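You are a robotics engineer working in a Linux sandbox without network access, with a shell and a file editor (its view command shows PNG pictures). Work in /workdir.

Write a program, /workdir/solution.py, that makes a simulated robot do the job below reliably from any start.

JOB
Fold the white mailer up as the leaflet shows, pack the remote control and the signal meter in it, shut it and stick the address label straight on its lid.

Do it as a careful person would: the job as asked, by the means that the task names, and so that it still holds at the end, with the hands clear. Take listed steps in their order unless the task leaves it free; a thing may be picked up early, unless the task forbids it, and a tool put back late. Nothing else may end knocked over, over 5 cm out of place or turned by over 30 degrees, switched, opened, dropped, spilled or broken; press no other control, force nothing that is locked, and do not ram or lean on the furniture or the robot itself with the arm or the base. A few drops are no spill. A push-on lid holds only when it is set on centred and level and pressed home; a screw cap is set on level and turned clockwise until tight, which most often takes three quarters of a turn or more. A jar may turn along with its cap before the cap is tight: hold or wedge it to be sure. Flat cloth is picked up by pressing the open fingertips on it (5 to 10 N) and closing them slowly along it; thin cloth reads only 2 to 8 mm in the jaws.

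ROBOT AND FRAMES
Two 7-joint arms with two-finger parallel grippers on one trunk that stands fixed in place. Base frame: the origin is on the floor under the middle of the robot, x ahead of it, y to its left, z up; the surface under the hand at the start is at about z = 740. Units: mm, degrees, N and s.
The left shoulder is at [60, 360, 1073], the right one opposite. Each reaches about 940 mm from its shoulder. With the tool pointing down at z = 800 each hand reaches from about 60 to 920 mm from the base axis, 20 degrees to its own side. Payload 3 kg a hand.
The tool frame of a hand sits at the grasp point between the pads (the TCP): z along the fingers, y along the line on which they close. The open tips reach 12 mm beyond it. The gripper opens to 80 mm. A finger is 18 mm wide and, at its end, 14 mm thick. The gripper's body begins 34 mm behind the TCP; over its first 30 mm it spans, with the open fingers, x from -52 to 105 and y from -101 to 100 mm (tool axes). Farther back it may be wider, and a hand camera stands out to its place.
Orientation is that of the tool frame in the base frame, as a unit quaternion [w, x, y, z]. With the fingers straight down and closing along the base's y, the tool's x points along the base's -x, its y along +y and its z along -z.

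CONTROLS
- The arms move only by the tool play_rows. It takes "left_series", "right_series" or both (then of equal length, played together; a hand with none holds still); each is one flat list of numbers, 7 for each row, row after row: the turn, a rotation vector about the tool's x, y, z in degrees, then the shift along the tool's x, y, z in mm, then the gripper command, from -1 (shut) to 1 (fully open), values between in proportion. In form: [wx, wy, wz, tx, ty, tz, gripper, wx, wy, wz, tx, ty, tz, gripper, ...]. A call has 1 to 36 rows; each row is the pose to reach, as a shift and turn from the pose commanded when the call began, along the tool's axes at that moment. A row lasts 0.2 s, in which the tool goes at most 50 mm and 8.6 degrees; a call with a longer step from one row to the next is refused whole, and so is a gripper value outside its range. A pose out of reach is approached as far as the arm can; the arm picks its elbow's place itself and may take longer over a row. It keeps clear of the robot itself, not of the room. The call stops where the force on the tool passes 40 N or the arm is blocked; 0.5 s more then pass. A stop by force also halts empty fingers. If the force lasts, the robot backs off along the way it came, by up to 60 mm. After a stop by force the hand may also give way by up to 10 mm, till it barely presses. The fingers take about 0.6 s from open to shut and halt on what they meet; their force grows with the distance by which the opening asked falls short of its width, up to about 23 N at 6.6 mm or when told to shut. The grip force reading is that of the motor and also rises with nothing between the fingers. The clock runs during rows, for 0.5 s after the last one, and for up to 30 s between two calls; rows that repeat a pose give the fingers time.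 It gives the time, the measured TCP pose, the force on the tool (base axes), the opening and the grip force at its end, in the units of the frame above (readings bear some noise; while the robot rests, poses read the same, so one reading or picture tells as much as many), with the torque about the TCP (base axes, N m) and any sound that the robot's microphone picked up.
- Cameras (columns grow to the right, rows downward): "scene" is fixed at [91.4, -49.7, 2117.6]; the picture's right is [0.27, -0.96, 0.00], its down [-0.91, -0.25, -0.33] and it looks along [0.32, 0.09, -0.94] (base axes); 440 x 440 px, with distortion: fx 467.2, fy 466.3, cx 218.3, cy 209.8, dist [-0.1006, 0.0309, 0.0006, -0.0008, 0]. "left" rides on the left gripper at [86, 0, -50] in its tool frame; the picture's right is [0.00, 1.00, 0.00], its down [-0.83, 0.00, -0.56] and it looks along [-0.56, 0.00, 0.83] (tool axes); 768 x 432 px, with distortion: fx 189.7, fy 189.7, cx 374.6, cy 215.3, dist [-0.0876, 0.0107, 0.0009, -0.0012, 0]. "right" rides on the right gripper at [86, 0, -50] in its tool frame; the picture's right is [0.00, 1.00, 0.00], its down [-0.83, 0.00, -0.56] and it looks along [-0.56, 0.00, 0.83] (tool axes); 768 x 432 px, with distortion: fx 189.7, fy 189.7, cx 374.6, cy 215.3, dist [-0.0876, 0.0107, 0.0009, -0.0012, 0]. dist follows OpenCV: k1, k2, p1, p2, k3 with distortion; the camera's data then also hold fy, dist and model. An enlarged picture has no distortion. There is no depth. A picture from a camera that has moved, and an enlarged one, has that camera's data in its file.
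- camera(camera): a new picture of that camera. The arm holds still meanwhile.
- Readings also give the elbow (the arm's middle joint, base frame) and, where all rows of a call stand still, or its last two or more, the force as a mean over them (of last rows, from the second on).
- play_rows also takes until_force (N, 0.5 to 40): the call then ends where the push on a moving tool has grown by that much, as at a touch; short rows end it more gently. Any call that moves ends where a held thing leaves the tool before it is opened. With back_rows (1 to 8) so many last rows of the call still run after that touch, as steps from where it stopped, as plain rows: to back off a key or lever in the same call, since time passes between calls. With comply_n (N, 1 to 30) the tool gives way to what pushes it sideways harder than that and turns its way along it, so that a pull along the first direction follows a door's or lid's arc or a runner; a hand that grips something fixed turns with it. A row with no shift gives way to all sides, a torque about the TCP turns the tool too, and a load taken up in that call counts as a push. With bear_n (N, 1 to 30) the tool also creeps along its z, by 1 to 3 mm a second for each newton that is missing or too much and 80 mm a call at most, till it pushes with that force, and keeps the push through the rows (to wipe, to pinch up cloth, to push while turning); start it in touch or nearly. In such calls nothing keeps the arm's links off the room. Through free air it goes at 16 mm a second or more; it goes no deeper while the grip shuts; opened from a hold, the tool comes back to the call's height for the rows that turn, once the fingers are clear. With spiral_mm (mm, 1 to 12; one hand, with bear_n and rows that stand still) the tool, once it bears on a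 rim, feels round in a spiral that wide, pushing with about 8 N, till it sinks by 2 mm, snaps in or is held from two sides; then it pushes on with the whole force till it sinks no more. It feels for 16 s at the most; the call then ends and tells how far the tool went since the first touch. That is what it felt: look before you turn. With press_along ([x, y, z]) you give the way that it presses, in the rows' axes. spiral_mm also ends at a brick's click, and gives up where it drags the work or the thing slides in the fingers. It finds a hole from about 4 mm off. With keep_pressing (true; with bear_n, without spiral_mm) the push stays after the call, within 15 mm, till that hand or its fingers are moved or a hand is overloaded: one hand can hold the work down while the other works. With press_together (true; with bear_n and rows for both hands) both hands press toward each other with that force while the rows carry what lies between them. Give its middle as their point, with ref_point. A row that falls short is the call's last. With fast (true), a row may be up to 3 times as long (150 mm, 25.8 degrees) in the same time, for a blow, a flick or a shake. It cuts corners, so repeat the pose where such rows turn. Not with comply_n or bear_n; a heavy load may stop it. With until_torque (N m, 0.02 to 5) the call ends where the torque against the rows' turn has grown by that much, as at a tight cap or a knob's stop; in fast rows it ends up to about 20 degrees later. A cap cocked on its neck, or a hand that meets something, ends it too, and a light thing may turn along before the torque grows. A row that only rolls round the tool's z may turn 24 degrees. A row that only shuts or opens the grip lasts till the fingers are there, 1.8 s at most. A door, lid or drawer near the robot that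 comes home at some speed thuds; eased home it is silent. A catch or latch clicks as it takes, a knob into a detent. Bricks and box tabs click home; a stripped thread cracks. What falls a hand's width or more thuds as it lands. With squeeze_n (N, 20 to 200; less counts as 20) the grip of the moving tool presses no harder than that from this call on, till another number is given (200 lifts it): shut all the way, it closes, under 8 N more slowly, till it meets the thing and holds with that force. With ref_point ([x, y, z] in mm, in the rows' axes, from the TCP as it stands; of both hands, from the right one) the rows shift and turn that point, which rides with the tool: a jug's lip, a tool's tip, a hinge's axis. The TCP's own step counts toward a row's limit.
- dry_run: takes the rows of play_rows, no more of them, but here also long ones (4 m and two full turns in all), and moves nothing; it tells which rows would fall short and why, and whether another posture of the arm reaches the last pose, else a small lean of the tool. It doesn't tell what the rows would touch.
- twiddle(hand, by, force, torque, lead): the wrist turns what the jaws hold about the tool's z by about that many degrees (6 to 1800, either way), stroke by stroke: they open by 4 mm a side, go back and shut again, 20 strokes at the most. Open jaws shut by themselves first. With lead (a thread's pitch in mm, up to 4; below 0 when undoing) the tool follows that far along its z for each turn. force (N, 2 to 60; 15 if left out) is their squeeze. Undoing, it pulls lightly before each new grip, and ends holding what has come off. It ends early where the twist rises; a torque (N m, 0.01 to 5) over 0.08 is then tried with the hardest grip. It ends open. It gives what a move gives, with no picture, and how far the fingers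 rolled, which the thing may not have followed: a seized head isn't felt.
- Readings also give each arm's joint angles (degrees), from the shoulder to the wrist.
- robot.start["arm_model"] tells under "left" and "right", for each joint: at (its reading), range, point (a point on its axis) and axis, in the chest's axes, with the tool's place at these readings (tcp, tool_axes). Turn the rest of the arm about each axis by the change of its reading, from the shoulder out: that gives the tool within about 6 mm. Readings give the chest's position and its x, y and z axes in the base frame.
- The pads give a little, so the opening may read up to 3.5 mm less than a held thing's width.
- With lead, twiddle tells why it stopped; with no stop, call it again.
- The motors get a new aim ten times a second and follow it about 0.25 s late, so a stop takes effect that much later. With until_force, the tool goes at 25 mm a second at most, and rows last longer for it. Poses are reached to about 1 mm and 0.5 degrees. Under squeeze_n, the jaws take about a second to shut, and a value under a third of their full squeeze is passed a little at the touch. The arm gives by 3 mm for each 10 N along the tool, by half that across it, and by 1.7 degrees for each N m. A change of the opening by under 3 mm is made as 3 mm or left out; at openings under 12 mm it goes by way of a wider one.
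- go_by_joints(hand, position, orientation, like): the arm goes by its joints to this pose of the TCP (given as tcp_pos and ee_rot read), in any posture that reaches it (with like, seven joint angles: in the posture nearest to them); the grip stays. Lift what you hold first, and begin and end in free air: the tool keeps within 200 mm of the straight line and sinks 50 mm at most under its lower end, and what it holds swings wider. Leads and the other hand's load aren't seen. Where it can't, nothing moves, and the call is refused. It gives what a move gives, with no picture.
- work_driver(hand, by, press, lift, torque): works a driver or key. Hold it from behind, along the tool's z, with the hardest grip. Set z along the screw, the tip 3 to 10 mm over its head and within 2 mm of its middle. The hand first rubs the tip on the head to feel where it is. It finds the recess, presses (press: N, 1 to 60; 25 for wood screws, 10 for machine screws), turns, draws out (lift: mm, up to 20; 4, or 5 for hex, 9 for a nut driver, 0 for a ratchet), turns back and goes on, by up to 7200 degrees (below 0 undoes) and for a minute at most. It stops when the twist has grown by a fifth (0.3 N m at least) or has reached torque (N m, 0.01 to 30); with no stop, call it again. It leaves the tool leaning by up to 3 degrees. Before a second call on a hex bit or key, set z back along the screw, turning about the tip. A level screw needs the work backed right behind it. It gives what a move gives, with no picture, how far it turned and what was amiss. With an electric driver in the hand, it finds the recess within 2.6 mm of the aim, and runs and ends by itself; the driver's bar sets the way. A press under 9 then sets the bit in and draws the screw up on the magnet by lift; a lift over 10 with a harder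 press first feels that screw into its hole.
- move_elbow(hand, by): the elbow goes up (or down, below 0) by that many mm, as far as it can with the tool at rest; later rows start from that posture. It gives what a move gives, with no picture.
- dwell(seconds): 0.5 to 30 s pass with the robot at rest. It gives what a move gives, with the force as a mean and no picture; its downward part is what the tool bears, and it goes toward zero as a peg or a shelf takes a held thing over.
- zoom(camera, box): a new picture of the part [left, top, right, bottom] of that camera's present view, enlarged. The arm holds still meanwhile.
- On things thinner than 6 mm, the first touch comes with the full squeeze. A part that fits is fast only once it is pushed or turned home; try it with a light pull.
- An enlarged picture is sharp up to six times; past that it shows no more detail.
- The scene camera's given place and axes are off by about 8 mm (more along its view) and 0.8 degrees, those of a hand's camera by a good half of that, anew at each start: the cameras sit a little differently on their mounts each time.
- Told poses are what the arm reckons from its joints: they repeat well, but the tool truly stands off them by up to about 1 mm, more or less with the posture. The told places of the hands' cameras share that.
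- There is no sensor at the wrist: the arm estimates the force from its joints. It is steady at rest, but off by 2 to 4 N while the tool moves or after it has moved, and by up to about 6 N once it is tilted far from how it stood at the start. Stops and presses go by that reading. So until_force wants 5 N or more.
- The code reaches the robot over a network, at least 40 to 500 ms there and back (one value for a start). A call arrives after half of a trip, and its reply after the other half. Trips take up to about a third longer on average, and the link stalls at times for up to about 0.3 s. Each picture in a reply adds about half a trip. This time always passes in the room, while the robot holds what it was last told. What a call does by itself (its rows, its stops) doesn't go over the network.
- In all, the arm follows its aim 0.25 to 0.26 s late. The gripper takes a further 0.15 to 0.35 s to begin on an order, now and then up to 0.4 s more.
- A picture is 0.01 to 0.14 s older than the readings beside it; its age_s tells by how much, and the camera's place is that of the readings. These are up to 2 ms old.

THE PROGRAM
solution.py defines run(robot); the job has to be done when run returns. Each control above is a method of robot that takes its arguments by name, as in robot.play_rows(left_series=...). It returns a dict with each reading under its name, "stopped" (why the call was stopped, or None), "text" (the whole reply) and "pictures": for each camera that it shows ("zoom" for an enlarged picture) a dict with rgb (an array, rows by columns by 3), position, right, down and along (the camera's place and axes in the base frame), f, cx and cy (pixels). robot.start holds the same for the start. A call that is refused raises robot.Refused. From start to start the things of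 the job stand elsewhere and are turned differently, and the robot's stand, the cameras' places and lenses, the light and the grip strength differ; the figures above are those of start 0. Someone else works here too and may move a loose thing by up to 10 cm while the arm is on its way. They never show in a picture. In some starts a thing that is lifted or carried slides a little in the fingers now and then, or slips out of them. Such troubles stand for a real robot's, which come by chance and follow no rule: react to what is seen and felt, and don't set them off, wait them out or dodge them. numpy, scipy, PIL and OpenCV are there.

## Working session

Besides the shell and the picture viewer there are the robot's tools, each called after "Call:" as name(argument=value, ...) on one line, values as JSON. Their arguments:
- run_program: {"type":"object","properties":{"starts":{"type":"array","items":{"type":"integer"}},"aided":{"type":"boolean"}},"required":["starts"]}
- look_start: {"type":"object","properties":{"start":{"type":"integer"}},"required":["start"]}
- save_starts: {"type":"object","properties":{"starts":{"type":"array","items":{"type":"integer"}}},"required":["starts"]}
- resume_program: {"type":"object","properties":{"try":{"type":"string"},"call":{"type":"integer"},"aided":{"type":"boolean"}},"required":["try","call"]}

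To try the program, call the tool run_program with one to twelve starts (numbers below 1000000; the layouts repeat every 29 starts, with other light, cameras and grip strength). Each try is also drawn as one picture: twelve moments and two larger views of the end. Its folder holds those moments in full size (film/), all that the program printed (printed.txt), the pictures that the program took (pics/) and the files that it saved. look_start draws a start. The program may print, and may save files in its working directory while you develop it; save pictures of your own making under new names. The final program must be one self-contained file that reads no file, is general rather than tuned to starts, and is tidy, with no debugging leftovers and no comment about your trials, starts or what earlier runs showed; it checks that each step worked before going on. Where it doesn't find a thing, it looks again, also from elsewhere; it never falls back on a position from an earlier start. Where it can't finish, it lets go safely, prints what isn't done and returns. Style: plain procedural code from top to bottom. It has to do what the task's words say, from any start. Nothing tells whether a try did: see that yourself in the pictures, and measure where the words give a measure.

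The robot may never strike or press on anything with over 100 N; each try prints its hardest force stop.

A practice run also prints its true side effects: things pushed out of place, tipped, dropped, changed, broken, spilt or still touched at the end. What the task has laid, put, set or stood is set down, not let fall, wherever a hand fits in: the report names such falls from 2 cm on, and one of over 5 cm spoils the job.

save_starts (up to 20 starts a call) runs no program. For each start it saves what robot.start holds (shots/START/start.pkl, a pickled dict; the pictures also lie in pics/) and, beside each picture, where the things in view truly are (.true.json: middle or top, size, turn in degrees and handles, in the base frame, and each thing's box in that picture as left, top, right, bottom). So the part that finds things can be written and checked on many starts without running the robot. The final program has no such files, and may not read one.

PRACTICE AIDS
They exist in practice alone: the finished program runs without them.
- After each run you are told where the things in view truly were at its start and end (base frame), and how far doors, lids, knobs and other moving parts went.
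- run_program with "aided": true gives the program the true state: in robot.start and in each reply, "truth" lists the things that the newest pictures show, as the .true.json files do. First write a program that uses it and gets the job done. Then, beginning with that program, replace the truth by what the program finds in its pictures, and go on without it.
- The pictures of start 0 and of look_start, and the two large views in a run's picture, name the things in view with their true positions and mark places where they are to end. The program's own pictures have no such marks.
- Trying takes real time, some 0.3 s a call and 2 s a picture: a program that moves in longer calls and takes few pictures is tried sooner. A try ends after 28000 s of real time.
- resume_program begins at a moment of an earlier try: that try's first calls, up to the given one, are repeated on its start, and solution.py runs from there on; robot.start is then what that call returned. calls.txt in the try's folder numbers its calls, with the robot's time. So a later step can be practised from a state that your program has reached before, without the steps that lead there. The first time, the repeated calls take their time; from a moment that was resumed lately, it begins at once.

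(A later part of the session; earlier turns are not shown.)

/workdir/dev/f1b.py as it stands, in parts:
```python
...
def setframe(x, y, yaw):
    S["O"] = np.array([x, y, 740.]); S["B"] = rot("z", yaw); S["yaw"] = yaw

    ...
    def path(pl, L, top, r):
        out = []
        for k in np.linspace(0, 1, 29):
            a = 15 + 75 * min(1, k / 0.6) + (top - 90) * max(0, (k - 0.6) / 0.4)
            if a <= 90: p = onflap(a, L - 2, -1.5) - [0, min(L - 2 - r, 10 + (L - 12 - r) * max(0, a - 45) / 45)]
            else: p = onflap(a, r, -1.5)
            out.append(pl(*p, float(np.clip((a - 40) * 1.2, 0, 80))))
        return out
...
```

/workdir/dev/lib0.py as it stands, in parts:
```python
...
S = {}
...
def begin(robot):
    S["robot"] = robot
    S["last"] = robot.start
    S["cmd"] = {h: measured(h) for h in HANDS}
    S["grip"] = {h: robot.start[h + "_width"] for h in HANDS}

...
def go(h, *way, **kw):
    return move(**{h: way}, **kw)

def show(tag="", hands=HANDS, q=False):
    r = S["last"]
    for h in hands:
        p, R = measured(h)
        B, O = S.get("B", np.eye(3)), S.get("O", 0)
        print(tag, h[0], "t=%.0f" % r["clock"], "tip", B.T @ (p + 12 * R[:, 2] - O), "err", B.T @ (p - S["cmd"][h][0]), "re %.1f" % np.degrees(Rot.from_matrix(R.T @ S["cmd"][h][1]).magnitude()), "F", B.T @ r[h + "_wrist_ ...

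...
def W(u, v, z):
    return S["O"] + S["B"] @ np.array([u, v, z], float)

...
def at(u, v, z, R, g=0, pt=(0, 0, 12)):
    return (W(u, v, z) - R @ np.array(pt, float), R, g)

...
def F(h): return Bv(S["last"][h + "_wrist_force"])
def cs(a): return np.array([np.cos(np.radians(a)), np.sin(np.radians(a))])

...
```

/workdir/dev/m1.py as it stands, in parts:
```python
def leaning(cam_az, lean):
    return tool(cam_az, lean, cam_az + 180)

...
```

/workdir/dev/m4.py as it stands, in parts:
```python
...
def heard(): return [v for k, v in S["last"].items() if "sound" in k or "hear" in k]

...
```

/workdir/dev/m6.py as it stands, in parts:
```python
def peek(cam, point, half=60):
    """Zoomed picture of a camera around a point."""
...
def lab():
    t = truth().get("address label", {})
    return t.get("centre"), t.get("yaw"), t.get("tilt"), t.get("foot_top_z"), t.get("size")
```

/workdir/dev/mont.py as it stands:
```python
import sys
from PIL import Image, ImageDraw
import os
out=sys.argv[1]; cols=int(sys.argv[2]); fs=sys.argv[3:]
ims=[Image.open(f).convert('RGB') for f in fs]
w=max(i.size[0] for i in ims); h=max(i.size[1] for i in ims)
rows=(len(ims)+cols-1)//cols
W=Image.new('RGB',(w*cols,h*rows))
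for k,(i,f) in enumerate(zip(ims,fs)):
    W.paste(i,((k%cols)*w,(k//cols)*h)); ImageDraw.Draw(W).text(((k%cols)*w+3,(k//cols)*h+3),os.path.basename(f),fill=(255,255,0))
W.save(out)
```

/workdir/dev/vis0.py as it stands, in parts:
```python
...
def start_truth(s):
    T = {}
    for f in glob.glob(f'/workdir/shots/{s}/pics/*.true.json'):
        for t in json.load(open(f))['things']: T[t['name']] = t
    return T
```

```bash
cd /workdir; cat dev/m4.py dev/m5.py dev/m6.py dev/t.py dev/vis0.py; cat mk.sh
```

```text
def abc(h):
    T = truth(); return [round(T.get(h + n, {}).get("now", -99)) for n in (" outer wall", " wall top", " inner wall", " back ear")]

def heard(): return [v for k, v in S["last"].items() if "sound" in k or "hear" in k]

def roll(h, verbose=True, y=None):
    o = OTHER[h]; s = SIDE[h]
    def st(tag):
        if verbose: print(tag, abc(h), F(h).round().astype(int), Bv(measured(h)[0] - S["cmd"][h][0]).round().astype(int), *heard())
    RP = leaning(az(o, 0), 18)
    P = lambda z, w: at(-s * 64, -53, z, RP, w)
    def pl(a, z, w=0, v=-30, tilt=0, corner=1):
        return at(s * a, v, z, tool(270, tilt, az(h, 180)), w, (0, -s * corner * (w / 2 + 13) * np.sign((S["B"].T @ tool(270))[0, 1]), 12))
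    move(**{o: [P(150, 36)], h: [pl(226, 150)]})
    for k in HANDS: posture(k, S["cmd"][k])
    go(o, P(38, 36), mm=15); go(o, *[P(38, 0)] * 4); refit("pinched")
    if y is not None: setframe(430, y, -90); move(**{o: [P(38, 0)], h: [pl(226, 120)]}, mm=10); refit("dragged")
    hem = lambda a, r, n=-1.1: pl(*(onflap(a, r, n) + [160, 0])); L = 57
    go(h, pl(226, 40)); go(h, pl(226, 8), mm=10); go(h, hem(0, L + 7), hem(0, L + 2), hem(0, L - 1), hem(0, L - 3), mm=7); st("push")
    go(h, *[hem(a, L - 3) for a in range(0, 51, 5)], mm=9); st("hem")
    go(h, hem(50, L + 6), pl(226, 35), pl(226, 2), mm=12); st("rest")
    go(h, pl(214, 2), pl(210, 16), pl(204, 32, 12), pl(184, 61, 12), pl(160, 81, 12), mm=6); st("up")
    arc = lambda t: np.array([95.8, 1.5]) + 100.3 * cs(t + 22.5)
    go(h, *[pl(*arc(t), 12) for t in range(35, 93, 3)], mm=8); st("stand")
    lead = arc(92)
    go(h, *[pl(*lead, 12, tilt=t) for t in range(0, 36, 5)]); st("rolled")
    top = lambda g: np.array([95.4, 60.5]) + 14.8 * cs(g - 22)
    for g0, g1 in ((142, 155), (155, 175), (175, 195), (195, 215)):
        go(h, *[pl(*(top(g) - np.clip((g - 142) / 15, 0, 1) * np.array([1.5 * cs(g)[1], 2.5])), 12, tilt=max(0, 195 - g), corner=-1) for g in np.linspace(g0, g1, 5)], mm=4, deg=5); st(g1)
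    go(h, pl(44, 70, 12), mm=4); go(h, *[pl(44, 70, 70)] * 3); st("over")
    for way in ([(45, 54, 62, -20)], [(51, 40, 40, -10)], [(63, 31, 23, 0), (72, 31, 13, 0)]):
        go(h, *[pl(*w) for w in way], mm=6); st(way[-1][:2])
    click(h)

def click(h):
    o = OTHER[h]; s = SIDE[h]
    def st(tag): print(tag, abc(h), F(h).round().astype(int), tip(h), S["last"][h + "_width"], *heard())
    RP = leaning(az(o, 0), 18)
    P = lambda z, w: at(-s * 64, -53, z, RP, w)
    R = tool(270)
    go(h, *[at(s * 86, 0, 31, R, 28)] * 3); go(h, at(s * 86, 0, 21.5, R, 28), mm=4)
    go(h, *[at(s * u, 0, 21, R, 2 * (99 - u)) for u in (87.5, 89, 90.5, 92)], *[at(s * 92.3, 0, 21, R, 0)] * 4); st("shut")
    go(h, *[at(s * 92.3, 0, 21, R, 15)] * 3); f0 = F(h)[2]
    z = 14
    go(h, at(s * 92.3, 0, z, R, 15), mm=3, tol=30)
    for k in range(3):
        z -= np.clip((26 - F(h)[2] + f0) / 3, 0, 5)
        go(h, *[at(s * 92.3, 0, z, R, 15)] * 3, mm=2, tol=30); st("press")
        go(h, *[at(s * 92.3, 0, z, R, 0)] * 15, tol=30); st("shut")
        go(h, *[at(s * 92.3, 0, z, R, 15)] * 6, tol=30); st("open")
        if tip(h)[2] < 16.4: break
    go(h, *[at(s * 92.3, 0, 20, R, 40)] * 4); go(h, at(s * 92.3, 0, 90, R, 40)); st("up")
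    go(o, *[P(38, 30)] * 3, P(120, 30)); ang()

def pack(name, width, tipz, roll):
    h = "left"
    go(h, at(-300, 60, 260, tool(270), 80)); S["robot"].camera(camera=h); S["last"] = S["robot"].dwell(seconds=0.5)
    t = truth()[name]; c = np.array(t["centre"]); a = (t["yaw"] - S["yaw"] - 135) % 180 + 135
    u, v = Bv(c - S["O"])[:2]; R = tool(a); print(name, u, v, a)
    go(h, at(u, v, 60, R, width + 24)); go(h, at(u, v, 6, R, width + 24), mm=12)
    go(h, *[at(u, v, 6, R, 0)] * 4, squeeze_n=20); print("w", S["last"][h + "_width"])
    go(h, at(u, v, 130, R, 0), mm=20)
    R = tool(180, roll, 90)
    go(h, at(0, 0, 130, R, 0)); go(h, at(0, 0, 80, R, 0), mm=15); S["robot"].camera(camera=h)
    go(h, at(0, 0, tipz, R, 0), mm=6); print(F(h), truth().get(name, {}).get("centre"), end=""); ang("down")
    go(h, *[at(0, 0, tipz, R, width + 7)] * 4); go(h, at(0, 0, 140, R, width + 7), mm=15)
    S["robot"].camera(camera=h); S["last"] = S["robot"].dwell(seconds=0.5); print(truth().get(name), end=""); ang("packed")

def lid_ang():
    T = truth(); m = T.get("white mailer", {})
    return [round(T.get(n, {}).get("now", -99)) for n in ("lid", "tuck flap", "left lid wing", "right lid wing", "back wall")], m.get("centre"), m.get("yaw"), m.get("tilt")

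def shut():
    def st(tag): print(tag, *lid_ang(), F("left").round().astype(int), F("right").round().astype(int), *heard())
    RP, RQ = leaning(180, 57), leaning(270, 28)
    H = np.array([52.5, 60.5])
    def P(psi, u=None):
        u = np.interp(psi, (30, 70), (-75, -69)) if u is None else u
        drop = (u + 85) / np.tan(np.radians(57))
        if psi <= 90: v, z = H + 90 * cs(psi) + 1.5 * cs(psi - 90) + [13, -10.7 - max(drop, 6.5)]
        else: v, z = H + 61.5 * cs(psi) + 1.5 * cs(psi - 90) + [13, 7.5]
        return at(u, v, z, RP, 0)
    def Q(psi, tau, r=30, off=0):
        v, z = H + 99.6 * cs(psi) + r * cs(psi + tau) + (4.5 + off) * cs(psi + tau - 90)
        return at(25, v, z, RQ, 0, (-6, 0, 9))
    posture("left", at(-170, 120, 160, leaning(180, 30), 0)); posture("right", at(0, -51.5, 160, RQ, 60))
    move(right=[at(0, -51.5, 80, RQ, 60)], left=[P(8, -110)], mm=20)
    S["robot"].camera(camera="scene")
    go("right", at(0, -51.5, 59, RQ, 60), mm=5); press("right", 18, press_along=[float(x) for x in -RQ[2]]); st("held")
    go("left", P(8), mm=8); st("under")
    for a, b in ((8, 40), (40, 70), (70, 102)):
        go("left", *[P(t) for t in np.linspace(a, b, 9)], mm=10); st(b)
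    S["last"] = S["robot"].dwell(seconds=3)
    liftoff("right", 10); go("right", at(25, -125, 100, RQ, 0), mm=20); st("free")
    go("left", *[P(t) for t in np.linspace(102, 150, 14)], mm=10); S["last"] = S["robot"].dwell(seconds=4); st(150)
    go("left", *[P(t) for t in np.linspace(150, 76, 14)], P(76, -130), at(-200, 60, 200, leaning(180, 30), 0), mm=20)
    go("right", at(120, -80, 220, tool(0), 60)); S["robot"].camera(camera="right"); S["last"] = S["robot"].dwell(seconds=0.5); refit("swung")

def astride(psi, tau, gap=0, up=0, r1=80, r2=27, u=0):
    H = np.array([52.5, 60.5])
    A = H + r1 * cs(psi) + 1.5 * cs(psi - 90)
    B = H + 99.6 * cs(psi) + r2 * cs(psi + tau) + 1.5 * cs(psi + tau - 90)
    d = A - B; roll = np.degrees(np.arctan2(d[1], d[0])); m = (A + B) / 2 + up * cs(roll + 90)
    return at(u, *m, tool(0, roll, 90), np.hypot(*d) + gap)

def tuck_in():
    def st(tag): print(tag, *lid_ang(), F("right").round().astype(int), S["last"]["right_width"], *heard())
    T = truth(); psi0 = 90 + T["lid"]["now"]
    H = np.array([52.5, 60.5])
    def K(psi, roll, w, r=80, up=0):
        R = tool(0, roll, 90); sy = np.sign(Bv(R[:, 1])[1])
        return at(0, *(H + r * cs(psi) + 1.5 * cs(psi - 90) + [0, up]), R, w, (0, sy * w / 2, 12))
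    RF = leaning(90, 45); fence = lambda v, z: at(0, v + 3, z, RF, 80, (-6, 0, 9))
    posture("right", at(20, 0, 240, tool(0), 80)); go("right", K(psi0 - 8, -8, 80, 85, 70)); go("right", K(psi0 - 8, -8, 80, 85), mm=10); st("on")
    go("right", *[K(p, np.interp(p, (90, 144), (-8, 5)), 80, np.interp(p, (90, 144), (85, 80))) for p in np.linspace(psi0 - 8, 144, 16)], mm=8, deg=5); st(144)
    go("left", at(-170, 100, 150, leaning(135, 35), 80), fence(110, 110), fence(70, 35)); go("left", fence(53.3, 35), mm=6); show("fence", ["left"], q=True)
    go("right", *[astride(144, t) for t in np.linspace(72, 114, 9)], *[astride(144, 114)] * 2, mm=6, deg=5); st("tuck")
    go("right", *[astride(p, 114) for p in np.linspace(144, 157, 8)], mm=6, deg=5); st("in")
    r0 = np.degrees(np.arcsin(Bv(astride(157, 114)[1][:, 2])[1]))
    for a, b in ((157, 168), (168, 178), (178, 181), (181, 184), (184, 187)):
        go("right", *[K(p, np.interp(p, (157, 178), (r0, -3)), np.interp(p, (157, 166), (28, 34))) for p in np.linspace(a, b, 6)], mm=6, deg=5, tol=20); st(b)
    S["last"] = S["robot"].dwell(seconds=2); st("dwell")
    go("right", K(170, -3, 34), at(0, -40, 200, tool(0), 34), mm=8); st("off")
    go("left", fence(70, 35), fence(110, 110), at(-170, 100, 150, leaning(135, 35), 80))

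def peek(cam, point, half=60):
    """Zoomed picture of a camera around a point."""
    pic = S["robot"].camera(camera=cam)["pictures"][cam] if cam == "scene" else None
    if pic is None:
        p, R = measured(cam); o = p + R @ [86, 0, -50]; d = point - o
        x, y, z = d @ R[:, 1], d @ (R @ [-0.83, 0, -0.56]), d @ (R @ [-0.56, 0, 0.83])
        r2 = (x * x + y * y) / z / z; k = 1 - 0.0876 * r2 + 0.0107 * r2 * r2
        c = (374.6 + 189.7 * k * x / z, 215.3 + 189.7 * k * y / z); hw = half * 189.7 / z
        box = [int(np.clip(v, 0, m)) for v, m in zip((c[0] - hw * 1.77, c[1] - hw, c[0] + hw * 1.77, c[1] + hw), (768, 432, 768, 432))]
    return S["robot"].zoom(camera=cam, box=box)

def lab():
    t = truth().get("address label", {})
    return t.get("centre"), t.get("yaw"), t.get("tilt"), t.get("foot_top_z"), t.get("size")

def run(robot):
    begin(robot); S["grip"]["left"] = 80; S["grip"]["right"] = 30
    setframe(560, -399, -82); R = tool(0, 60, 90); h = "right"
    def st(tag): print(tag, *lab(), F(h), S["last"][h + "_width"], *heard()); peek("left", W(0, -30, 85), 60)
    go("left", at(-230, -30, 85, leaning(180, 35), 80))
    go(h, at(0, -48, 90, R, 34), at(0, -22, 75, R, 34), mm=8); st("in")
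    go(h, *[at(0, -22, 75, R, 0)] * 5); st("shut")
    go(h, at(0, -32, 83, R, 0), mm=3); st("pull")
    go(h, at(0, -42, 100, R, 0), mm=4); st("pull")
    go(h, at(0, -55, 125, R, 0), mm=4); st("pull")
    S["last"] = robot.dwell(seconds=2); print(*lab()); peek("left", W(0, -30, 110), 70)
import numpy as np, cv2, json, pickle, glob
def project(pic, P):
    d = np.asarray(P, float) - pic["position"]
    z = d @ np.asarray(pic["along"])
    zz = np.where(z > 1, z, 1.)
    x, y = d @ np.asarray(pic["right"]) / zz, d @ np.asarray(pic["down"]) / zz
    ok = (z > 1)
    if "dist" in pic:
        k1, k2, p1, p2, k3 = pic["dist"]
        r2 = x * x + y * y
        ok &= r2 < 9
        s = 1 + r2 * (k1 + r2 * (k2 + r2 * k3))
        x, y = x * s + 2 * p1 * x * y + p2 * (r2 + 2 * x * x), y * s + p1 * (r2 + 2 * y * y) + 2 * p2 * x * y
    u, v = pic["cx"] + pic["f"] * x, pic["cy"] + pic.get("fy", pic["f"]) * y
    return np.stack([np.where(ok, u, -1e4), np.where(ok, v, -1e4)], -1)
def warp(pic, P):
    uv = project(pic, P).astype(np.float32)
    return cv2.remap(pic["rgb"], uv[..., 0], uv[..., 1], cv2.INTER_LINEAR)
def loadpic(path):
    p = json.load(open(path.replace(".png", ".json")))
    p = {k: (np.array(v) if isinstance(v, list) else v) for k, v in p.items()}
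    p["rgb"] = cv2.imread(path)[..., ::-1].copy()
    return p
def start_truth(s):
    T = {}
    for f in glob.glob(f'/workdir/shots/{s}/pics/*.true.json'):
        for t in json.load(open(f))['things']: T[t['name']] = t
    return T
cd /workdir; cat dev/lib0.py dev/f1b.py dev/m1.py dev/m2.py dev/m3.py dev/m4.py dev/m5.py dev/m6.py dev/t.py > solution.py
```

```bash
cd /workdir; ls runs | tail -8; ls runs/071*/ runs/071*/pics runs/070*/pics runs/069*/pics | head -60; cat shots/1/pics/000_scene.true.json | python3 -c "
import json,sys
d=json.load(sys.stdin)
print(d.keys())
for t in d['things']:
    if 'label' in t['name'] or 'leaflet' in t['name']: print(t)
"; cat geo.py | head -30
```

```text
064_start1
065_start1
066_start1
067_start1
068_start1
069_start1
070_start1
071_start1
runs/070_start1/pics:
314_zoom.json
314_zoom.png
316_zoom.json
316_zoom.png
319_zoom.json
319_zoom.png

runs/071_start1/:
calls.txt
film
film.png
pics
printed.txt
solution.py

runs/071_start1/pics:
320_zoom.json
320_zoom.png
dict_keys(['time_s', 'things'])
{'name': 'address label', 'centre': [560.0, -399.0, 815.0], 'size': [60.0, 84.0, 0.0], 'yaw': -82.0, 'tilt': 0, 'foot_top_z': [814.0, 816.0], 'box': [300, 147, 329, 174]}
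{'name': 'label feeder', 'centre': [601.0, -393.0, 777.0], 'size': [120.0, 118.0, 75.0], 'yaw': -82.0, 'tilt': 0, 'foot_top_z': [740.0, 815.0], 'box': [281, 130, 333, 179]}
{'name': 'leaflet', 'centre': [790.0, -65.0, 873.0], 'size': [420.0, 193.0, 265.0], 'yaw': -85.0, 'tilt': 0, 'foot_top_z': [740.0, 1005.0], 'box': [113, 46, 264, 166]}
import json,glob,numpy as np,collections
acc=collections.defaultdict(lambda: collections.defaultdict(list))
for s in range(29):
    T={}
    for f in glob.glob(f'shots/{s}/pics/*.true.json'):
        for t in json.load(open(f))['things']: T[t['name']]=t
    m=T['white mailer']; a=np.radians(m['yaw']); c=np.array(m['centre'])
    R=np.array([[np.cos(a),-np.sin(a),0],[np.sin(a),np.cos(a),0],[0,0,1]])
    for n,t in T.items():
        if 'moves' in t:
            for k in ('centre','pivot'): acc[n][k].append(R.T@(np.array(t[k])-c))
            if 'handles' in t: acc[n]['handle'].append(R.T@(np.array(t['handles'][0])-c))
            acc[n]['axis'].append(R.T@np.array(t['axis']))
            acc[n]['now'].append([t['now']]); acc[n]['so'].append(t['shut_open'])
        if n=='white mailer inside': acc[n]['top'].append(R.T@(np.array(t['top'])-c))
    if 'label feeder' in T:
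        f=T['label feeder']; a=np.radians(f['yaw']); R=np.array([[np.cos(a),-np.sin(a),0],[np.sin(a),np.cos(a),0],[0,0,1]])
        acc['label']['rel'].append(R.T@(np.array(T['address label']['centre'])-np.array(f['centre'])))
for n in sorted(acc):
    print(n,{k:(np.round(np.mean(v,0),1).tolist()) for k,v in acc[n].items()}, len(list(acc[n].values())[0]), np.round(np.std(list(acc[n].values())[0],0),1))ls: cannot access 'runs/069*/pics': No such file or directory
```

View /workdir/start0/pics/000_right.png

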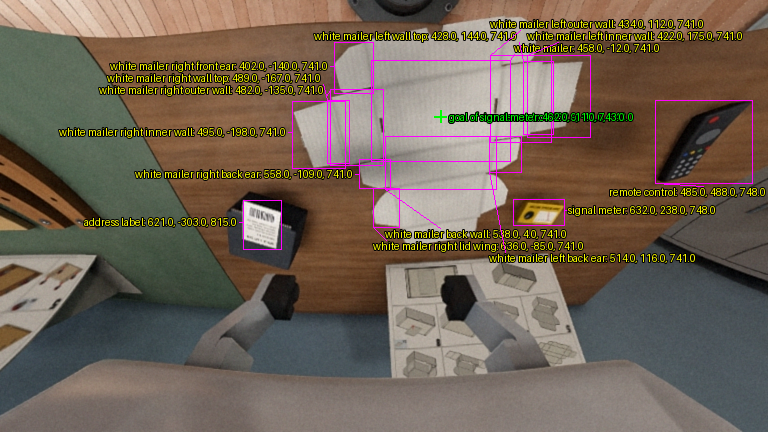

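```bash
cd /workdir; python3 dev/mont.py pics/m.png 2 runs/070_start1/pics/314_zoom.png runs/070_start1/pics/316_zoom.png runs/070_start1/pics/319_zoom.png runs/071_start1/pics/320_zoom.png; cat runs/071_start1/printed.txt | tail -5; python3 - <<'E'
import pickle,numpy as np
s=pickle.load(open('/workdir/shots/1/start.pkl','rb'))
for h in ('left','right'):
    m=s['arm_model'][h]
    for k,v in m.items(): print(h,k,np.round(v,3).tolist() if not isinstance(v,(str,type(None))) else v)
print(s.keys())
E
```

```text
NOTE {'right hand out of reach, approached as far as the arm can': 'row 5 (row 5: joint 2, 5 at its end (1 is at the shoulder); short by 8.0 mm and 1.0 degrees)'}
OFF l t=602 tip [-230.2  -30.2   85.1] err [-0.2 -0.1  0.1] re 0.4 F [-0.2  0.7 -0.5] w 80.0 [ 23  42  31 112  34   3 -74]
OFF r t=602 tip [  1.8 -48.1  90.8] err [  1.9 -26.   15.9] re 0.6 F [-0.2 -2.2  0.7] w 34.2 [  58  -99 -122  151 -164   33  -40]
left at [8.13, 6.12, 4.12, 111.27, -0.48, 62.67, 12.44]
left range [[-164.0, 164.0], [-99.0, 99.0], [-164.0, 164.0], [6.0, 174.0], [-164.0, 164.0], [-33.0, 179.0], [-209.0, 119.0]]
left point [[60.0, 360.0, 0.0], [60.0, 360.0, 0.0], [93.3, 355.2, 314.2], [173.5, 337.8, 305.4], [543.7, 256.8, 202.2], [543.7, 256.8, 202.2], [629.5, 237.9, 95.1]]
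left axis [[0.0, 0.0, -1.0], [0.141, 0.99, 0.0], [-0.106, 0.015, -0.994], [0.212, 0.977, -0.008], [-0.867, 0.191, 0.46], [0.215, 0.976, -0.0], [0.001, 0.0, 1.0]]Traceback (most recent call last):
  File "<stdin>", line 5, in <module>
    return _wrapfunc(a, 'round', decimals=decimals, out=out)
    return _wrapit(obj, method, *args, **kwds)
    result = getattr(arr, method)(*args, **kwds)
numpy._core._exceptions._UFuncOutputCastingError: Cannot cast ufunc 'multiply' output from dtype('float64') to dtype('bool') with casting rule 'same_kind'
```

View /workdir/pics/m.png

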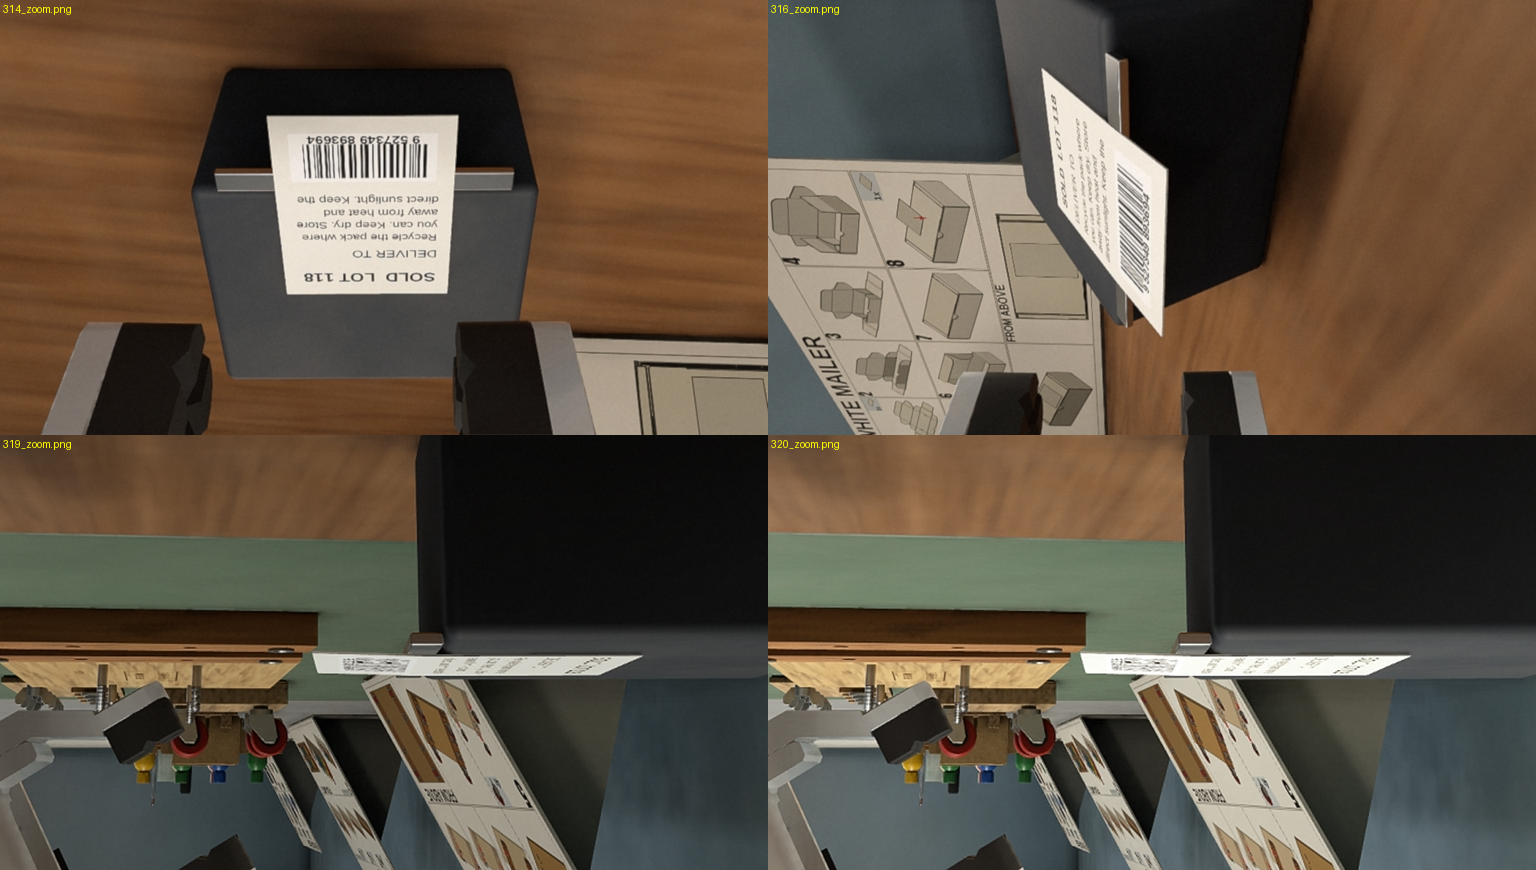

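```bash
cd /workdir; cat > dev/kin.py <<'E'
import numpy as np, pickle
from scipy.spatial.transform import Rotation as Rot
st=pickle.load(open('/workdir/shots/1/start.pkl','rb'))
CH=np.array(st['chest position']); CA=np.array(st['chest axes']).T
def rod(a,t):
    K=np.array([[0,-a[2],a[1]],[a[2],0,-a[0]],[-a[1],a[0],0]])
    return np.eye(3)+np.sin(t)*K+(1-np.cos(t))*K@K
def fk(h,q,st=st):
    m=st['arm_model'][h]; R=np.eye(3); t=np.zeros(3); P=[];A=[]
    for p,a,d in zip(m['point'],m['axis'],np.radians(np.array(q)-m['at'])):
        p=np.array(p,float);a=np.array(a,float);a/=np.linalg.norm(a)
        P.append(R@p+t);A.append(R@a)
        Q=rod(a,d); t=t+R@(p-Q@p); R=R@Q
    return R@np.array(m['tcp'])+t+CH, R@np.array(m['tool_axes']).T, np.array(P)+CH, np.array(A)
def ik(h,p,R,q0,it=60,margin=6):
    m=st['arm_model'][h]; lim=np.array(m['range']); q=np.array(q0,float)
    for i in range(it):
        p1,R1,P,A=fk(h,q)
        e=np.r_[(p-p1)/300,Rot.from_matrix(R@R1.T).as_rotvec()]
        if np.abs(e).max()<2e-3: return q
        J=np.c_[np.cross(A,p1-P)/300,A].T
        w=np.ones(7)
        for _ in range(2):
            Jw=J*w; d=np.degrees(Jw.T@np.linalg.solve(Jw@Jw.T+0.003*np.eye(6),e))*w
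            stuck=((q<=lim[:,0]+margin+.01)&(d<0))|((q>=lim[:,1]-margin-.01)&(d>0))
            if not stuck.any(): break
            w[stuck]=0
        d*=min(1,25/np.abs(d).max()); q=np.clip(q+d,lim[:,0]+margin,lim[:,1]-margin)
    return None
if __name__=='__main__':
    np.set_printoptions(precision=2,suppress=True)
    print(st['arm_model']['left'].keys(), st['arm_model']['left']['tool_axes'],st['arm_model']['left']['tcp'])
    for h,q in (('left',[23,42,31,112,34,3,-74]),('right',[58,-99,-122,151,-164,33,-40])):
        p,R,P,A=fk(h,q); print(p,R,P,sep='\n')
E
python3 dev/kin.py; python3 - <<'E'
import sys; sys.path.insert(0,'/workdir/dev')
from vis0 import *
for s in range(29):
    T=start_truth(s); l=T.get('address label'); m=T['white mailer']; lf=T.get('leaflet')
    print(s, l and (l['centre'],l['yaw']), m['centre'][:2], m['yaw'], lf and (lf['centre'][:2],lf['yaw']))
E
```

```text
dict_keys(['at', 'range', 'point', 'axis', 'slides', 'tcp', 'tool_axes']) [[-1.0, 0.0, 0.0007], [0.0, 1.0, -0.0001], [-0.0007, -0.0001, -1.0]] [629.5, 237.9, -4.9]
[ 495.89 -170.66  832.76]
[[-0.11  0.99  0.08]
 [ 0.81  0.13 -0.57]
 [-0.57 -0.   -0.82]]
[[  59.9   360.   1073.  ]
 [  59.9   360.   1073.  ]
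 [ 254.49  277.36 1307.86]
 [ 286.29  217.72 1260.49]
 [ 393.91  -44.44  988.55]
 [ 393.91  -44.44  988.55]
 [ 488.36 -113.79  914.68]]
[ 504.31 -407.92  836.66]
[[ 0.15 -0.5   0.85]
 [-0.99 -0.07  0.13]
 [-0.01 -0.86 -0.5 ]]
[[  59.9  -360.   1073.  ]
 [  59.9  -360.   1073.  ]
 [-105.51 -624.63 1023.55]
 [ -42.6  -655.91  980.35]
 [ 309.43 -506.09  891.5 ]
 [ 309.43 -506.09  891.5 ]
 [ 418.93 -421.26  886.98]]
0 ([621.0, -303.0, 815.0], -112.0) [458.0, -12.0] -79.0 None
1 ([560.0, -399.0, 815.0], -82.0) [376.0, -50.0] -88.0 ([790.0, -65.0], -85.0)
2 ([754.0, -183.0, 815.0], -80.0) [526.0, 139.0] -89.0 None
3 ([709.0, -274.0, 815.0], -88.0) [506.0, 157.0] -72.0 None
4 ([686.0, -390.0, 815.0], -91.0) [472.0, -112.0] -117.0 None
5 ([641.0, -383.0, 815.0], -99.0) [464.0, 17.0] -164.0 None
6 ([608.0, -239.0, 815.0], -93.0) [563.0, 106.0] 57.0 None
7 ([501.0, -385.0, 815.0], -76.0) [606.0, 4.0] 62.0 None
8 ([622.0, -359.0, 815.0], -86.0) [366.0, -142.0] -89.0 ([824.0, -17.0], -90.0)
9 ([585.0, -319.0, 815.0], -55.0) [466.0, 72.0] -150.0 ([844.0, -26.0], -98.0)
10 ([661.0, -220.0, 815.0], -91.0) [600.0, 135.0] -89.0 None
11 ([700.0, -87.0, 815.0], -122.0) [553.0, 176.0] -114.0 None
12 ([575.0, -309.0, 815.0], -95.0) [474.0, 94.0] 128.0 ([866.0, 11.0], -92.0)
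13 ([378.0, -200.0, 815.0], -105.0) [557.0, 57.0] 117.0 None
14 ([445.0, -445.0, 815.0], -112.0) [366.0, -58.0] -112.0 None
15 ([441.0, -396.0, 815.0], -114.0) [451.0, 2.0] 169.0 None
16 ([692.0, -338.0, 815.0], -89.0) [436.0, -111.0] -92.0 None
17 ([665.0, -408.0, 815.0], -82.0) [493.0, 10.0] -48.0 None
18 ([545.0, -353.0, 815.0], -91.0) [377.0, 101.0] -94.0 ([789.0, 89.0], -84.0)
19 ([542.0, -364.0, 815.0], -119.0) [450.0, -75.0] -77.0 None
20 ([558.0, -246.0, 815.0], -54.0) [468.0, 93.0] 58.0 None
21 ([523.0, -337.0, 815.0], -114.0) [556.0, 108.0] 166.0 None
22 ([482.0, -362.0, 815.0], -114.0) [451.0, -65.0] -82.0 ([816.0, -57.0], -95.0)
23 ([389.0, -262.0, 815.0], -61.0) [449.0, 100.0] 42.0 ([813.0, -13.0], -94.0)
24 ([533.0, -291.0, 815.0], -53.0) [572.0, 155.0] 136.0 None
25 ([614.0, -254.0, 815.0], -119.0) [383.0, 166.0] -126.0 ([797.0, 72.0], -86.0)
26 ([602.0, -282.0, 815.0], -87.0) [448.0, 74.0] 135.0 None
27 ([679.0, -301.0, 815.0], -77.0) [530.0, 48.0] 120.0 ([863.0, 22.0], -88.0)
28 ([716.0, -306.0, 815.0], -106.0) [527.0, 98.0] 108.0 ([892.0, 1.0], -96.0)
```

```bash
cd /workdir; cat > dev/k1.py <<'E'
import sys; sys.path.insert(0,'/workdir/dev')
from kin import *; from vis0 import start_truth
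np.set_printoptions(precision=0,suppress=True,linewidth=200)
def rot(a,d): return Rot.from_rotvec(np.array(a,float)*np.radians(d)).as_matrix()
def pose(c,yaw,beta,delta,flip):
    B=rot([0,0,1],yaw)   # u, v(long axis, into feeder), z
    z=np.array([0,1.,0]); y=np.array([0,0,1.])*flip; x=np.cross(y,z)
    R=B@rot([1,0,0],-beta)@rot([0,0,1],delta)@np.c_[x,y,z]
    return np.array(c)+B@[0,-22,0]-12*R[:,2],R
rng=np.random.default_rng(0)
def best(h,p,R,n=10):
    lim=np.array(st['arm_model'][h]['range']); b=(-1,None)
    for k in range(n):
        q0=rng.uniform([-60,-60,-90,90,-120,0,-180],[120,60,90,160,120,120,90])
        q=ik(h,p,R,q0,it=40,margin=12)
        if q is None: continue
        P=fk(h,q)[2]
        if P[3][2]<900 or P[4][2]<850: continue
        s=P[3][2]
        if s>b[0]: b=(s,q)
    return b
if __name__=='__main__':
  for s in (1,13,14,15,23,2,11,9):
    l=start_truth(s)['address label']; print('start',s,l['centre'],l['yaw'])
    for h in ('left','right'):
        for beta,delta in ((30,0),(45,0),(60,0),(40,40),(40,-40)):
            out=[]
            for flip in (1,-1):
                p,R=pose(l['centre'],l['yaw'],beta,delta,flip); b=best(h,p,R,8)
                out.append('%4d %-40s'%(b[0],'' if b[1] is None else b[1]))
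            print(' ',h[0],beta,'%3d'%delta,*out)
E
time python3 dev/k1.py
```

```text
start 1 [560.0, -399.0, 815.0] -82.0
  l 30   0   -1                                            -1                                         
  l 45   0   -1                                            -1                                         
  l 60   0   -1                                            -1                                         
  l 40  40   -1                                            -1                                         
  l 40 -40 1061 [  52.   78.   10.   44. -100.   17.   37.] 1052 [  74.   82.  -41.   51.  -33.   -1. -161.]
  r 30   0   -1                                            -1                                         
  r 45   0 1354 [ 20.  17. -23. 144. 152.  27. -68.]     1205 [  81.   61.  -71.  151.  146.   55. -196.]
  r 60   0 1347 [ 13.  18. -11. 137. 130.   8. -43.]     1342 [-20.  20.  17. 132. 150.   1. 107.]    
  r 40  40 1332 [-31.  23.   9. 139.  90.  55. -41.]     1212 [ -93.   58.   67.  144.   41.   13. -197.]
  r 40 -40 1347 [  17.   18.  -11.  147. -126.   48. -130.] 1347 [ -13.   19.   18.  148. -128.   55.   45.]
start 13 [378.0, -200.0, 815.0] -105.0
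  l 30   0 1244 [  25.   48.   49.  121. -122.   74.   48.] 1288 [  80.   34.   -9.  118. -103.   44. -121.]
  l 45   0 1297 [ 72.  32.  -6. 117. -90.  31.  43.]     1297 [  61.   32.    6.  117.  -93.   36. -137.]
  l 60   0 1300 [ 67.  31.  -5. 117. -62.  22.  15.]     1298 [  76.   32.  -14.  118.  -55.   18. -169.]
  l 40  40 1215 [ 70.  50.  10.  89. -62.  84.  25.]     1147 [ 119.   68.  -54.   94.   -7.   61. -182.]
  l 40 -40   -1                                            -1                                         
  r 30   0 1270 [ 136.   47.  -74.  162. -104.   15.  -80.] 1272 [ -44.  -47.  106.  162. -104.   16.  100.]
  r 45   0 1355 [ 125.   24.  -80.  162. -114.   18.  -93.] 1356 [ 125.   24.  -80.  162. -114.   18.   87.]
  r 60   0 1337 [ 113.   30.  -75.  151. -143.   -5.  -67.] 1355 [ -66.  -24.  100.  156. -121.   -0.   85.]
  r 40  40   -1                                            -1                                         
  r 40 -40 1345 [  76.   19.  -21.  148.  -52.   63. -136.] 1346 [ 46.  19.   8. 147. -59.  70.  48.]    
start 14 [445.0, -445.0, 815.0] -112.0
  l 30   0 1084 [ 62.  74.  18.  50. -97.  48.  17.]     1087 [  78.   73.  -16.   51.  -65.   35. -164.]
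  l 45   0 1084 [ 71.  73.  -5.  47. -49.  38.  -7.]     1054 [  48.   85.   57.   45. -111.   59. -183.]
  l 60   0   -1                                            -1                                         
  l 40  40   -1                                            -1                                         
  l 40 -40 1068 [ 65.  76. -10.  58. -36. -19. -23.]     1075 [ 78.  75. -16.  47. 124.   4.  10.]    
  r 30   0   -1                                            -1                                         
  r 45   0   -1                                            -1                                         
  r 60   0 1376 [ -42.    7.   25.  153. -152.   11. -115.] 1376 [ -42.    7.   25.  153. -152.   11.   65.]
  r 40  40 1362 [-81.  16.  47. 162. 119.  47. -61.]     1074 [  54.  -80. -129.  149. -152.    2.  -30.]
  r 40 -40 1358 [ -22.   16.   31.  157.  -97.   67. -131.] 1361 [ 12.  13.  -1. 157. -94.  59.  50.]    
start 15 [441.0, -396.0, 815.0] -114.0
  l 30   0 1139 [-89. -66. 145.  74. -62.  20.  26.]     1158 [  63.   60.    8.   72.  -99.   41. -149.]
  l 45   0 1161 [ 70.  60.  -5.  71. -62.  29.   5.]     1148 [  50.   63.   27.   70.  -90.   44. -171.]
  l 60   0 1155 [ 69.  61.  -4.  67. -30.  34. -23.]     1151 [  60.   62.   10.   65.  -47.   38. -197.]
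  l 40  40   -1                                            -1                                         
  l 40 -40 1153 [  79.   62.  -18.   70.  144.   15. -194.] 1153 [ 64.  61.   3.  65. 149.   8. -36.]    
  r 30   0   -1                                            -1                                         
  r 45   0 1380 [  69.    9.  -66.  162. -152.   29.  -89.] 1380 [  69.    9.  -66.  162. -152.   29.   91.]
  r 60   0 1376 [  48.    9.  -51.  153. -152.    8.  -96.] 1363 [  88.  -20. -103.  161. -129.   27.   39.]
  r 40  40 1302 [-104.   38.   69.  162.  135.   30.  -88.] 1301 [-104.   38.   69.  162.  135.   30.   91.]
  r 40 -40 1358 [  12.   15.    7.  154.  -83.   63. -131.] 1326 [ 84.  30. -61. 156. -66.  38.  42.]    
start 23 [389.0, -262.0, 815.0] -61.0
  l 30   0 1148 [ 89.  63. -18.  69. -42.  77.  37.]     1152 [  79.   61.   -2.   68.  -55.   83. -139.]
  l 45   0 1184 [ 62.  56.  18.  75. -61.  78.  42.]     1189 [  84.   55.  -14.   77.  -35.   66. -147.]
  l 60   0 1213 [ 61.  50.  13.  81. -45.  64.  35.]     1217 [  75.   49.   -5.   82.  -31.   58. -151.]
  l 40  40   -1                                            -1                                         
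  l 40 -40 1250 [  63.   43.    9.  104. -106.   50.   78.] 1251 [  65.   42.    7.  104. -105.   49. -102.]
  r 30   0   -1                                            -1                                         
  r 45   0   -1                                            -1                                         
  r 60   0   -1                                            -1                                         
  r 40  40   -1                                            -1                                         
  r 40 -40 1220 [ 130.   57.  -70.  162. -130.   11.  -75.] 1220 [ 130.   57.  -70.  162. -131.   11.  105.]
start 2 [754.0, -183.0, 815.0] -80.0
  l 30   0 1086 [ 56.  74. -22.  52. -56.  39.  15.]     1089 [  47.   73.   -2.   51.  -76.   46. -161.]
  l 45   0 1086 [ 54.  74. -20.  49. -31.  39.  -7.]     1088 [  50.   73.  -12.   48.  -41.   41. -184.]
  l 60   0   -1                                            -1                                         
  l 40  40   -1                                            -1                                         
  l 40 -40 1088 [ 46.  73. -15.  68. -11. -21. -37.]     1072 [ 55.  76. -21.  46. 135.  -0.   7.]    
  r 30   0   -1                                            -1                                         
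  r 45   0 1253 [   8.   42.    4.   96. -149.    4. -123.] 1253 [   6.   42.    5.   97. -147.    4.   54.]
  r 60   0 1263 [ 25.  40.  -7. 113.  26.  -2.  74.]     1266 [ 18.  39.  -5. 114. -11.  -3. -74.]    
  r 40  40 1254 [ 24.  42. -19. 107. 113.  53. -21.]     1235 [  40.   48.  -37.  108.  120.   63. -197.]
  r 40 -40 1249 [  15.   43.   10.  103. -100.   55. -159.] 1250 [ 27.  42.  -4. 103. -93.  48.  21.]    
start 11 [700.0, -87.0, 815.0] -122.0
  l 30   0   -1                                            -1                                         
  l 45   0 1200 [  27.   53.   20.   96.   51.  -21. -145.] 1208 [ 33.  51.  10. 100.  33. -19.  58.]    
  l 60   0 1229 [ 35.  47.  -1.  98.  -9.   5. -79.]     1229 [ 32.  47.   2.  98. -17.   5. 107.]    
  l 40  40 1209 [ 42.  51.   1.  89. -92.  48.  13.]     1178 [  73.   60.  -40.   90.  -59.   26. -174.]
  l 40 -40 1085 [  78.   82.  -69.   96.  145.   84. -173.] 1214 [ 39.  50. -13.  91. 105.  50. -13.]    
  r 30   0 1252 [  36.   42.   -1.  104.  -89.   52. -131.] 1203 [ 76.  56. -49. 106. -54.  25.  39.]    
  r 45   0 1263 [  26.   40.    6.  103.  -78.   43. -144.] 1262 [ 25.  40.   7. 103. -79.  44.  36.]    
  r 60   0 1268 [  35.   39.   -8.  104.  -46.   30. -170.] 1267 [ 26.  39.   1. 103. -54.  33.  14.]    
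  r 40  40   -1                                            -1                                         
  r 40 -40 1112 [  22.   71.   33.   58.  -78.  106. -159.] 1117 [ 25.  69.  27.  58. -72. 104.  20.]    
start 9 [585.0, -319.0, 815.0] -55.0
  l 30   0   -1                                            -1                                         
  l 45   0   -1                                            -1                                         
  l 60   0   -1                                            -1                                         
  l 40  40   -1                                            -1                                         
  l 40 -40 1123 [ 63.  67.  -9.  61. -81.  35.  53.]     1105 [-101.  -72.  143.   64.  -49.   22. -135.]
  r 30   0 1329 [-43.  25.  36. 141. 129.  37. -85.]     1049 [ -93.   87.   61.  132. -151.    9.  -44.]
  r 45   0 1347 [ -1.  18.   1. 139. 124.  28. -63.]     1211 [ 106.  -56. -123.  129. -152.    3.  -13.]
  r 60   0 1326 [ 56.  28. -50. 138. 105.  32. -28.]     1312 [-33.  29.  18. 139. -73. -16. -69.]    
  r 40  40 1305 [ -9.  30.  -6. 126.  73.  69. -36.]     1250 [ -68.   48.   54.  130.   35.   40. -196.]
  r 40 -40   -1                                            -1                                         
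real	0m12.714s
user	0m12.621s
sys	0m0.116s
```

```bash
cd /workdir; cat > dev/m7.py <<'E'

def joints_to(h, pose, like):
    p, R = pose[:2]; q = Rot.from_matrix(R).as_quat()
    S["last"] = S["robot"].go_by_joints(hand=h, position=[float(x) for x in p], orientation=[float(x) for x in q[[3, 0, 1, 2]]], like=[float(x) for x in like])
    S["cmd"][h] = (p, R)

def label_tool(beta, delta, flip):
    z = np.array([0, 1., 0]); y = np.array([0, 0, 1.]) * flip
    return S["B"] @ rot("x", -beta) @ rot("z", delta) @ np.c_[np.cross(y, z), y, z]
E
sed -i 's#dev/m6.py#dev/m6.py dev/m7.py#' mk.sh
cat > dev/t.py <<'E'

def run(robot):
    begin(robot); S["grip"]["left"] = 80; S["grip"]["right"] = 44
    h = "right"
    go(h, (S["cmd"][h][0] + [0, -200, 60], S["cmd"][h][1]))
    setframe(560, -399, -82); be, de = 45, -30; R = label_tool(be, de, 1)
    def st(tag): print(tag, *lab(), F(h), S["last"][h + "_width"], *heard()); peek("left", W(0, -30, 85), 60)
    joints_to(h, at(0, -90, 170, R, 44), [17, 18, -11, 147, -126, 48, -130]); show(q=True, hands=[h])
    go("left", at(-260, -30, 85, leaning(180, 35), 80))
    def P(s, n, w):
        """tip s short of the bar along the bent label, n across it"""
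        c, sn = cs(be)
        return at(0, -20 - s * c + n * sn, 75 + s * sn + n * c, R, w)
    go(h, P(40, 0, 44), P(1, 0, 44), mm=8); st("in")
    go(h, P(1, 0, 36), P(1, 0, 30), P(2, 0, 24), P(3, 0, 18), P(4, 0, 12), P(5, 0, 6), *[P(5, 0, 0)] * 4); st("shut")
    go(h, P(15, 4, 0), mm=3); st("pull")
    go(h, P(25, 14, 0), mm=4); st("pull")
    go(h, P(40, 35, 0), mm=4); st("pull")
    go(h, P(55, 45, 0), mm=4)
    S["last"] = robot.dwell(seconds=2); print(*lab()); peek("left", W(0, -30, 120), 70)
E
sh mk.sh
```

```text
(no output)
```

Call:
resume_program(try="068_start1", call=257, aided=true)

```text
start 1: the program ran to its end; ended at 610 s after 16 calls; force stops 0; side effects: post label is still touched; picture: runs/072_start1/film.png
truly, at the start (base frame, mm): white mailer middle [376.0, -50.0, 741.0], turned -88.0 degrees; remote control middle [443.0, 286.0, 748.0], turned -112.0 degrees; white mailer inside top [380.0, -50.0, 743.0], turned -88.0 degrees; signal meter middle [667.0, 296.0, 748.0], turned -174.0 degrees; address label middle [560.0, -399.0, 815.0], turned -82.0 degrees; label feeder middle [601.0, -393.0, 777.0], turned -82.0 degrees; white mailer right lid wing middle [540.0, -151.0, 741.0], turned to 0.0 degrees (shut 90.0, open 0.0); white mailer right back ear middle [459.0, -162.0, 741.0], turned to 0.0 degrees (shut 90.0, open 0.0); leaflet middle [790.0, -65.0, 873.0], turned -85.0 degrees; white mailer right inner wall middle [381.0, -240.0, 741.0], turned to -0.0 degrees (shut 90.0, open 0.0); white mailer right wall top middle [380.0, -208.0, 741.0], turned to -0.0 degrees (shut 90.0, open 0.0); white mailer left lid wing middle [534.0, 61.0, 741.0], turned to 0.0 degrees (shut 90.0, open 0.0); white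 mailer right outer wall middle [380.0, -175.0, 741.0], turned to -0.0 degrees (shut 90.0, open 0.0); white mailer tuck flap middle [612.0, -43.0, 741.0], turned to -0.0 degrees (shut 90.0, open 0.0); white mailer lid middle [537.0, -45.0, 741.0], turned to -0.0 degrees (shut 90.0, open 0.0); white mailer left back ear middle [453.0, 67.0, 741.0], turned to 0.0 degrees (shut 90.0, open 0.0)
truly, at the end (base frame, mm): white mailer middle [412.0, -50.0, 741.0], turned -86.0 degrees; white mailer inside top [416.0, -50.0, 743.0], turned -86.0 degrees; address label middle [547.0, -400.0, 867.0], turned -82.0 degrees; white mailer right wall top middle [419.0, -142.0, 801.0], turned to 89.9 degrees (shut 90.0, open 0.0); white mailer right outer wall middle [419.0, -146.0, 771.0], turned to 89.5 degrees (shut 90.0, open 0.0); white mailer back wall middle [463.0, -46.0, 771.0], turned to 91.2 degrees (shut 90.0, open 0.0); white mailer lid middle [413.0, -50.0, 798.0], turned to 91.5 degrees (shut 90.0, open 0.0); label feeder middle [601.0, -393.0, 777.0], turned -82.0 degrees; white mailer front wall middle [361.0, -54.0, 771.0], turned to 89.3 degrees (shut 90.0, open 0.0); white mailer left wall top middle [406.0, 43.0, 800.0], turned to 90.8 degrees (shut 90.0, open 0.0); white mailer left outer wall middle [406.0, 46.0, 771.0], turned to 89.5 degrees (shut 90.0, open 0.0); leaflet middle [790.0, -65.0, 873.0], turned -85.0 degrees
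truly, parts that move: white mailer right lid wing turns from 90 (shut) to 0 (open) degrees: 0 at the start, 0 to 89 on the way, 89 at the end; white mailer right back ear turns from 90 (shut) to 0 (open) degrees: 0 at the start, 0 to 0 on the way, 0 at the end; white mailer right inner wall turns from 90 (shut) to 0 (open) degrees: -0 at the start, -0 to 89.4 on the way, 89.4 at the end; white mailer right wall top turns from 90 (shut) to 0 (open) degrees: -0 at the start, -0 to 89.9 on the way, 89.9 at the end; white mailer left lid wing turns from 90 (shut) to 0 (open) degrees: 0 at the start, 0 to 0 on the way, 0 at the end; white mailer right outer wall turns from 90 (shut) to 0 (open) degrees: -0 at the start, -0 to 89.5 on the way, 89.5 at the end; white mailer tuck flap turns from 90 (shut) to 0 (open) degrees: -0 at the start, -0 to 88.1 on the way, 88.1 at the end; white mailer lid turns from 90 (shut) to 0 (open) degrees: -0 at the start, -0 to 91.5 on the way, 91.5 at the end
 r t=592 tip [  0.1 -89.9 170.2] err [0.1 0.1 0.2] re 0.1 F [-1.5 -0.8  2.7] w 44.2 [ -10  -11    6  161 -132   28 -144]
in [560.0, -399.0, 815.0] -82.0 0 [814.0, 816.0] [60.0, 84.0, 0.0] [-1.  -2.3  2.5] 44.2
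shut [553.0, -399.0, 835.0] -81.0 46 [815.0, 855.0] [60.0, 84.0, 0.0] [-3.8  0.5  8.3] 0.4
pull [555.0, -399.0, 829.0] -82.0 14 [815.0, 842.0] [60.0, 84.0, 0.0] [-0.7 -1.1 -0.1] 0.4
pull [555.0, -399.0, 836.0] -82.0 27 [815.0, 856.0] [60.0, 84.0, 0.0] [-2.3 -2.1 -0.6] 0.4
pull [551.0, -400.0, 850.0] -82.0 49 [818.0, 881.0] [60.0, 84.0, 0.0] [-1.7 -2.4  0.1] 0.4
[547.0, -400.0, 867.0] -82.0 49 [836.0, 899.0] [60.0, 84.0, 0.0]
```

```bash
cd /workdir; python3 dev/mont.py pics/m.png 2 runs/072_start1/pics/*zoom.png
```

```text
(no output)
```

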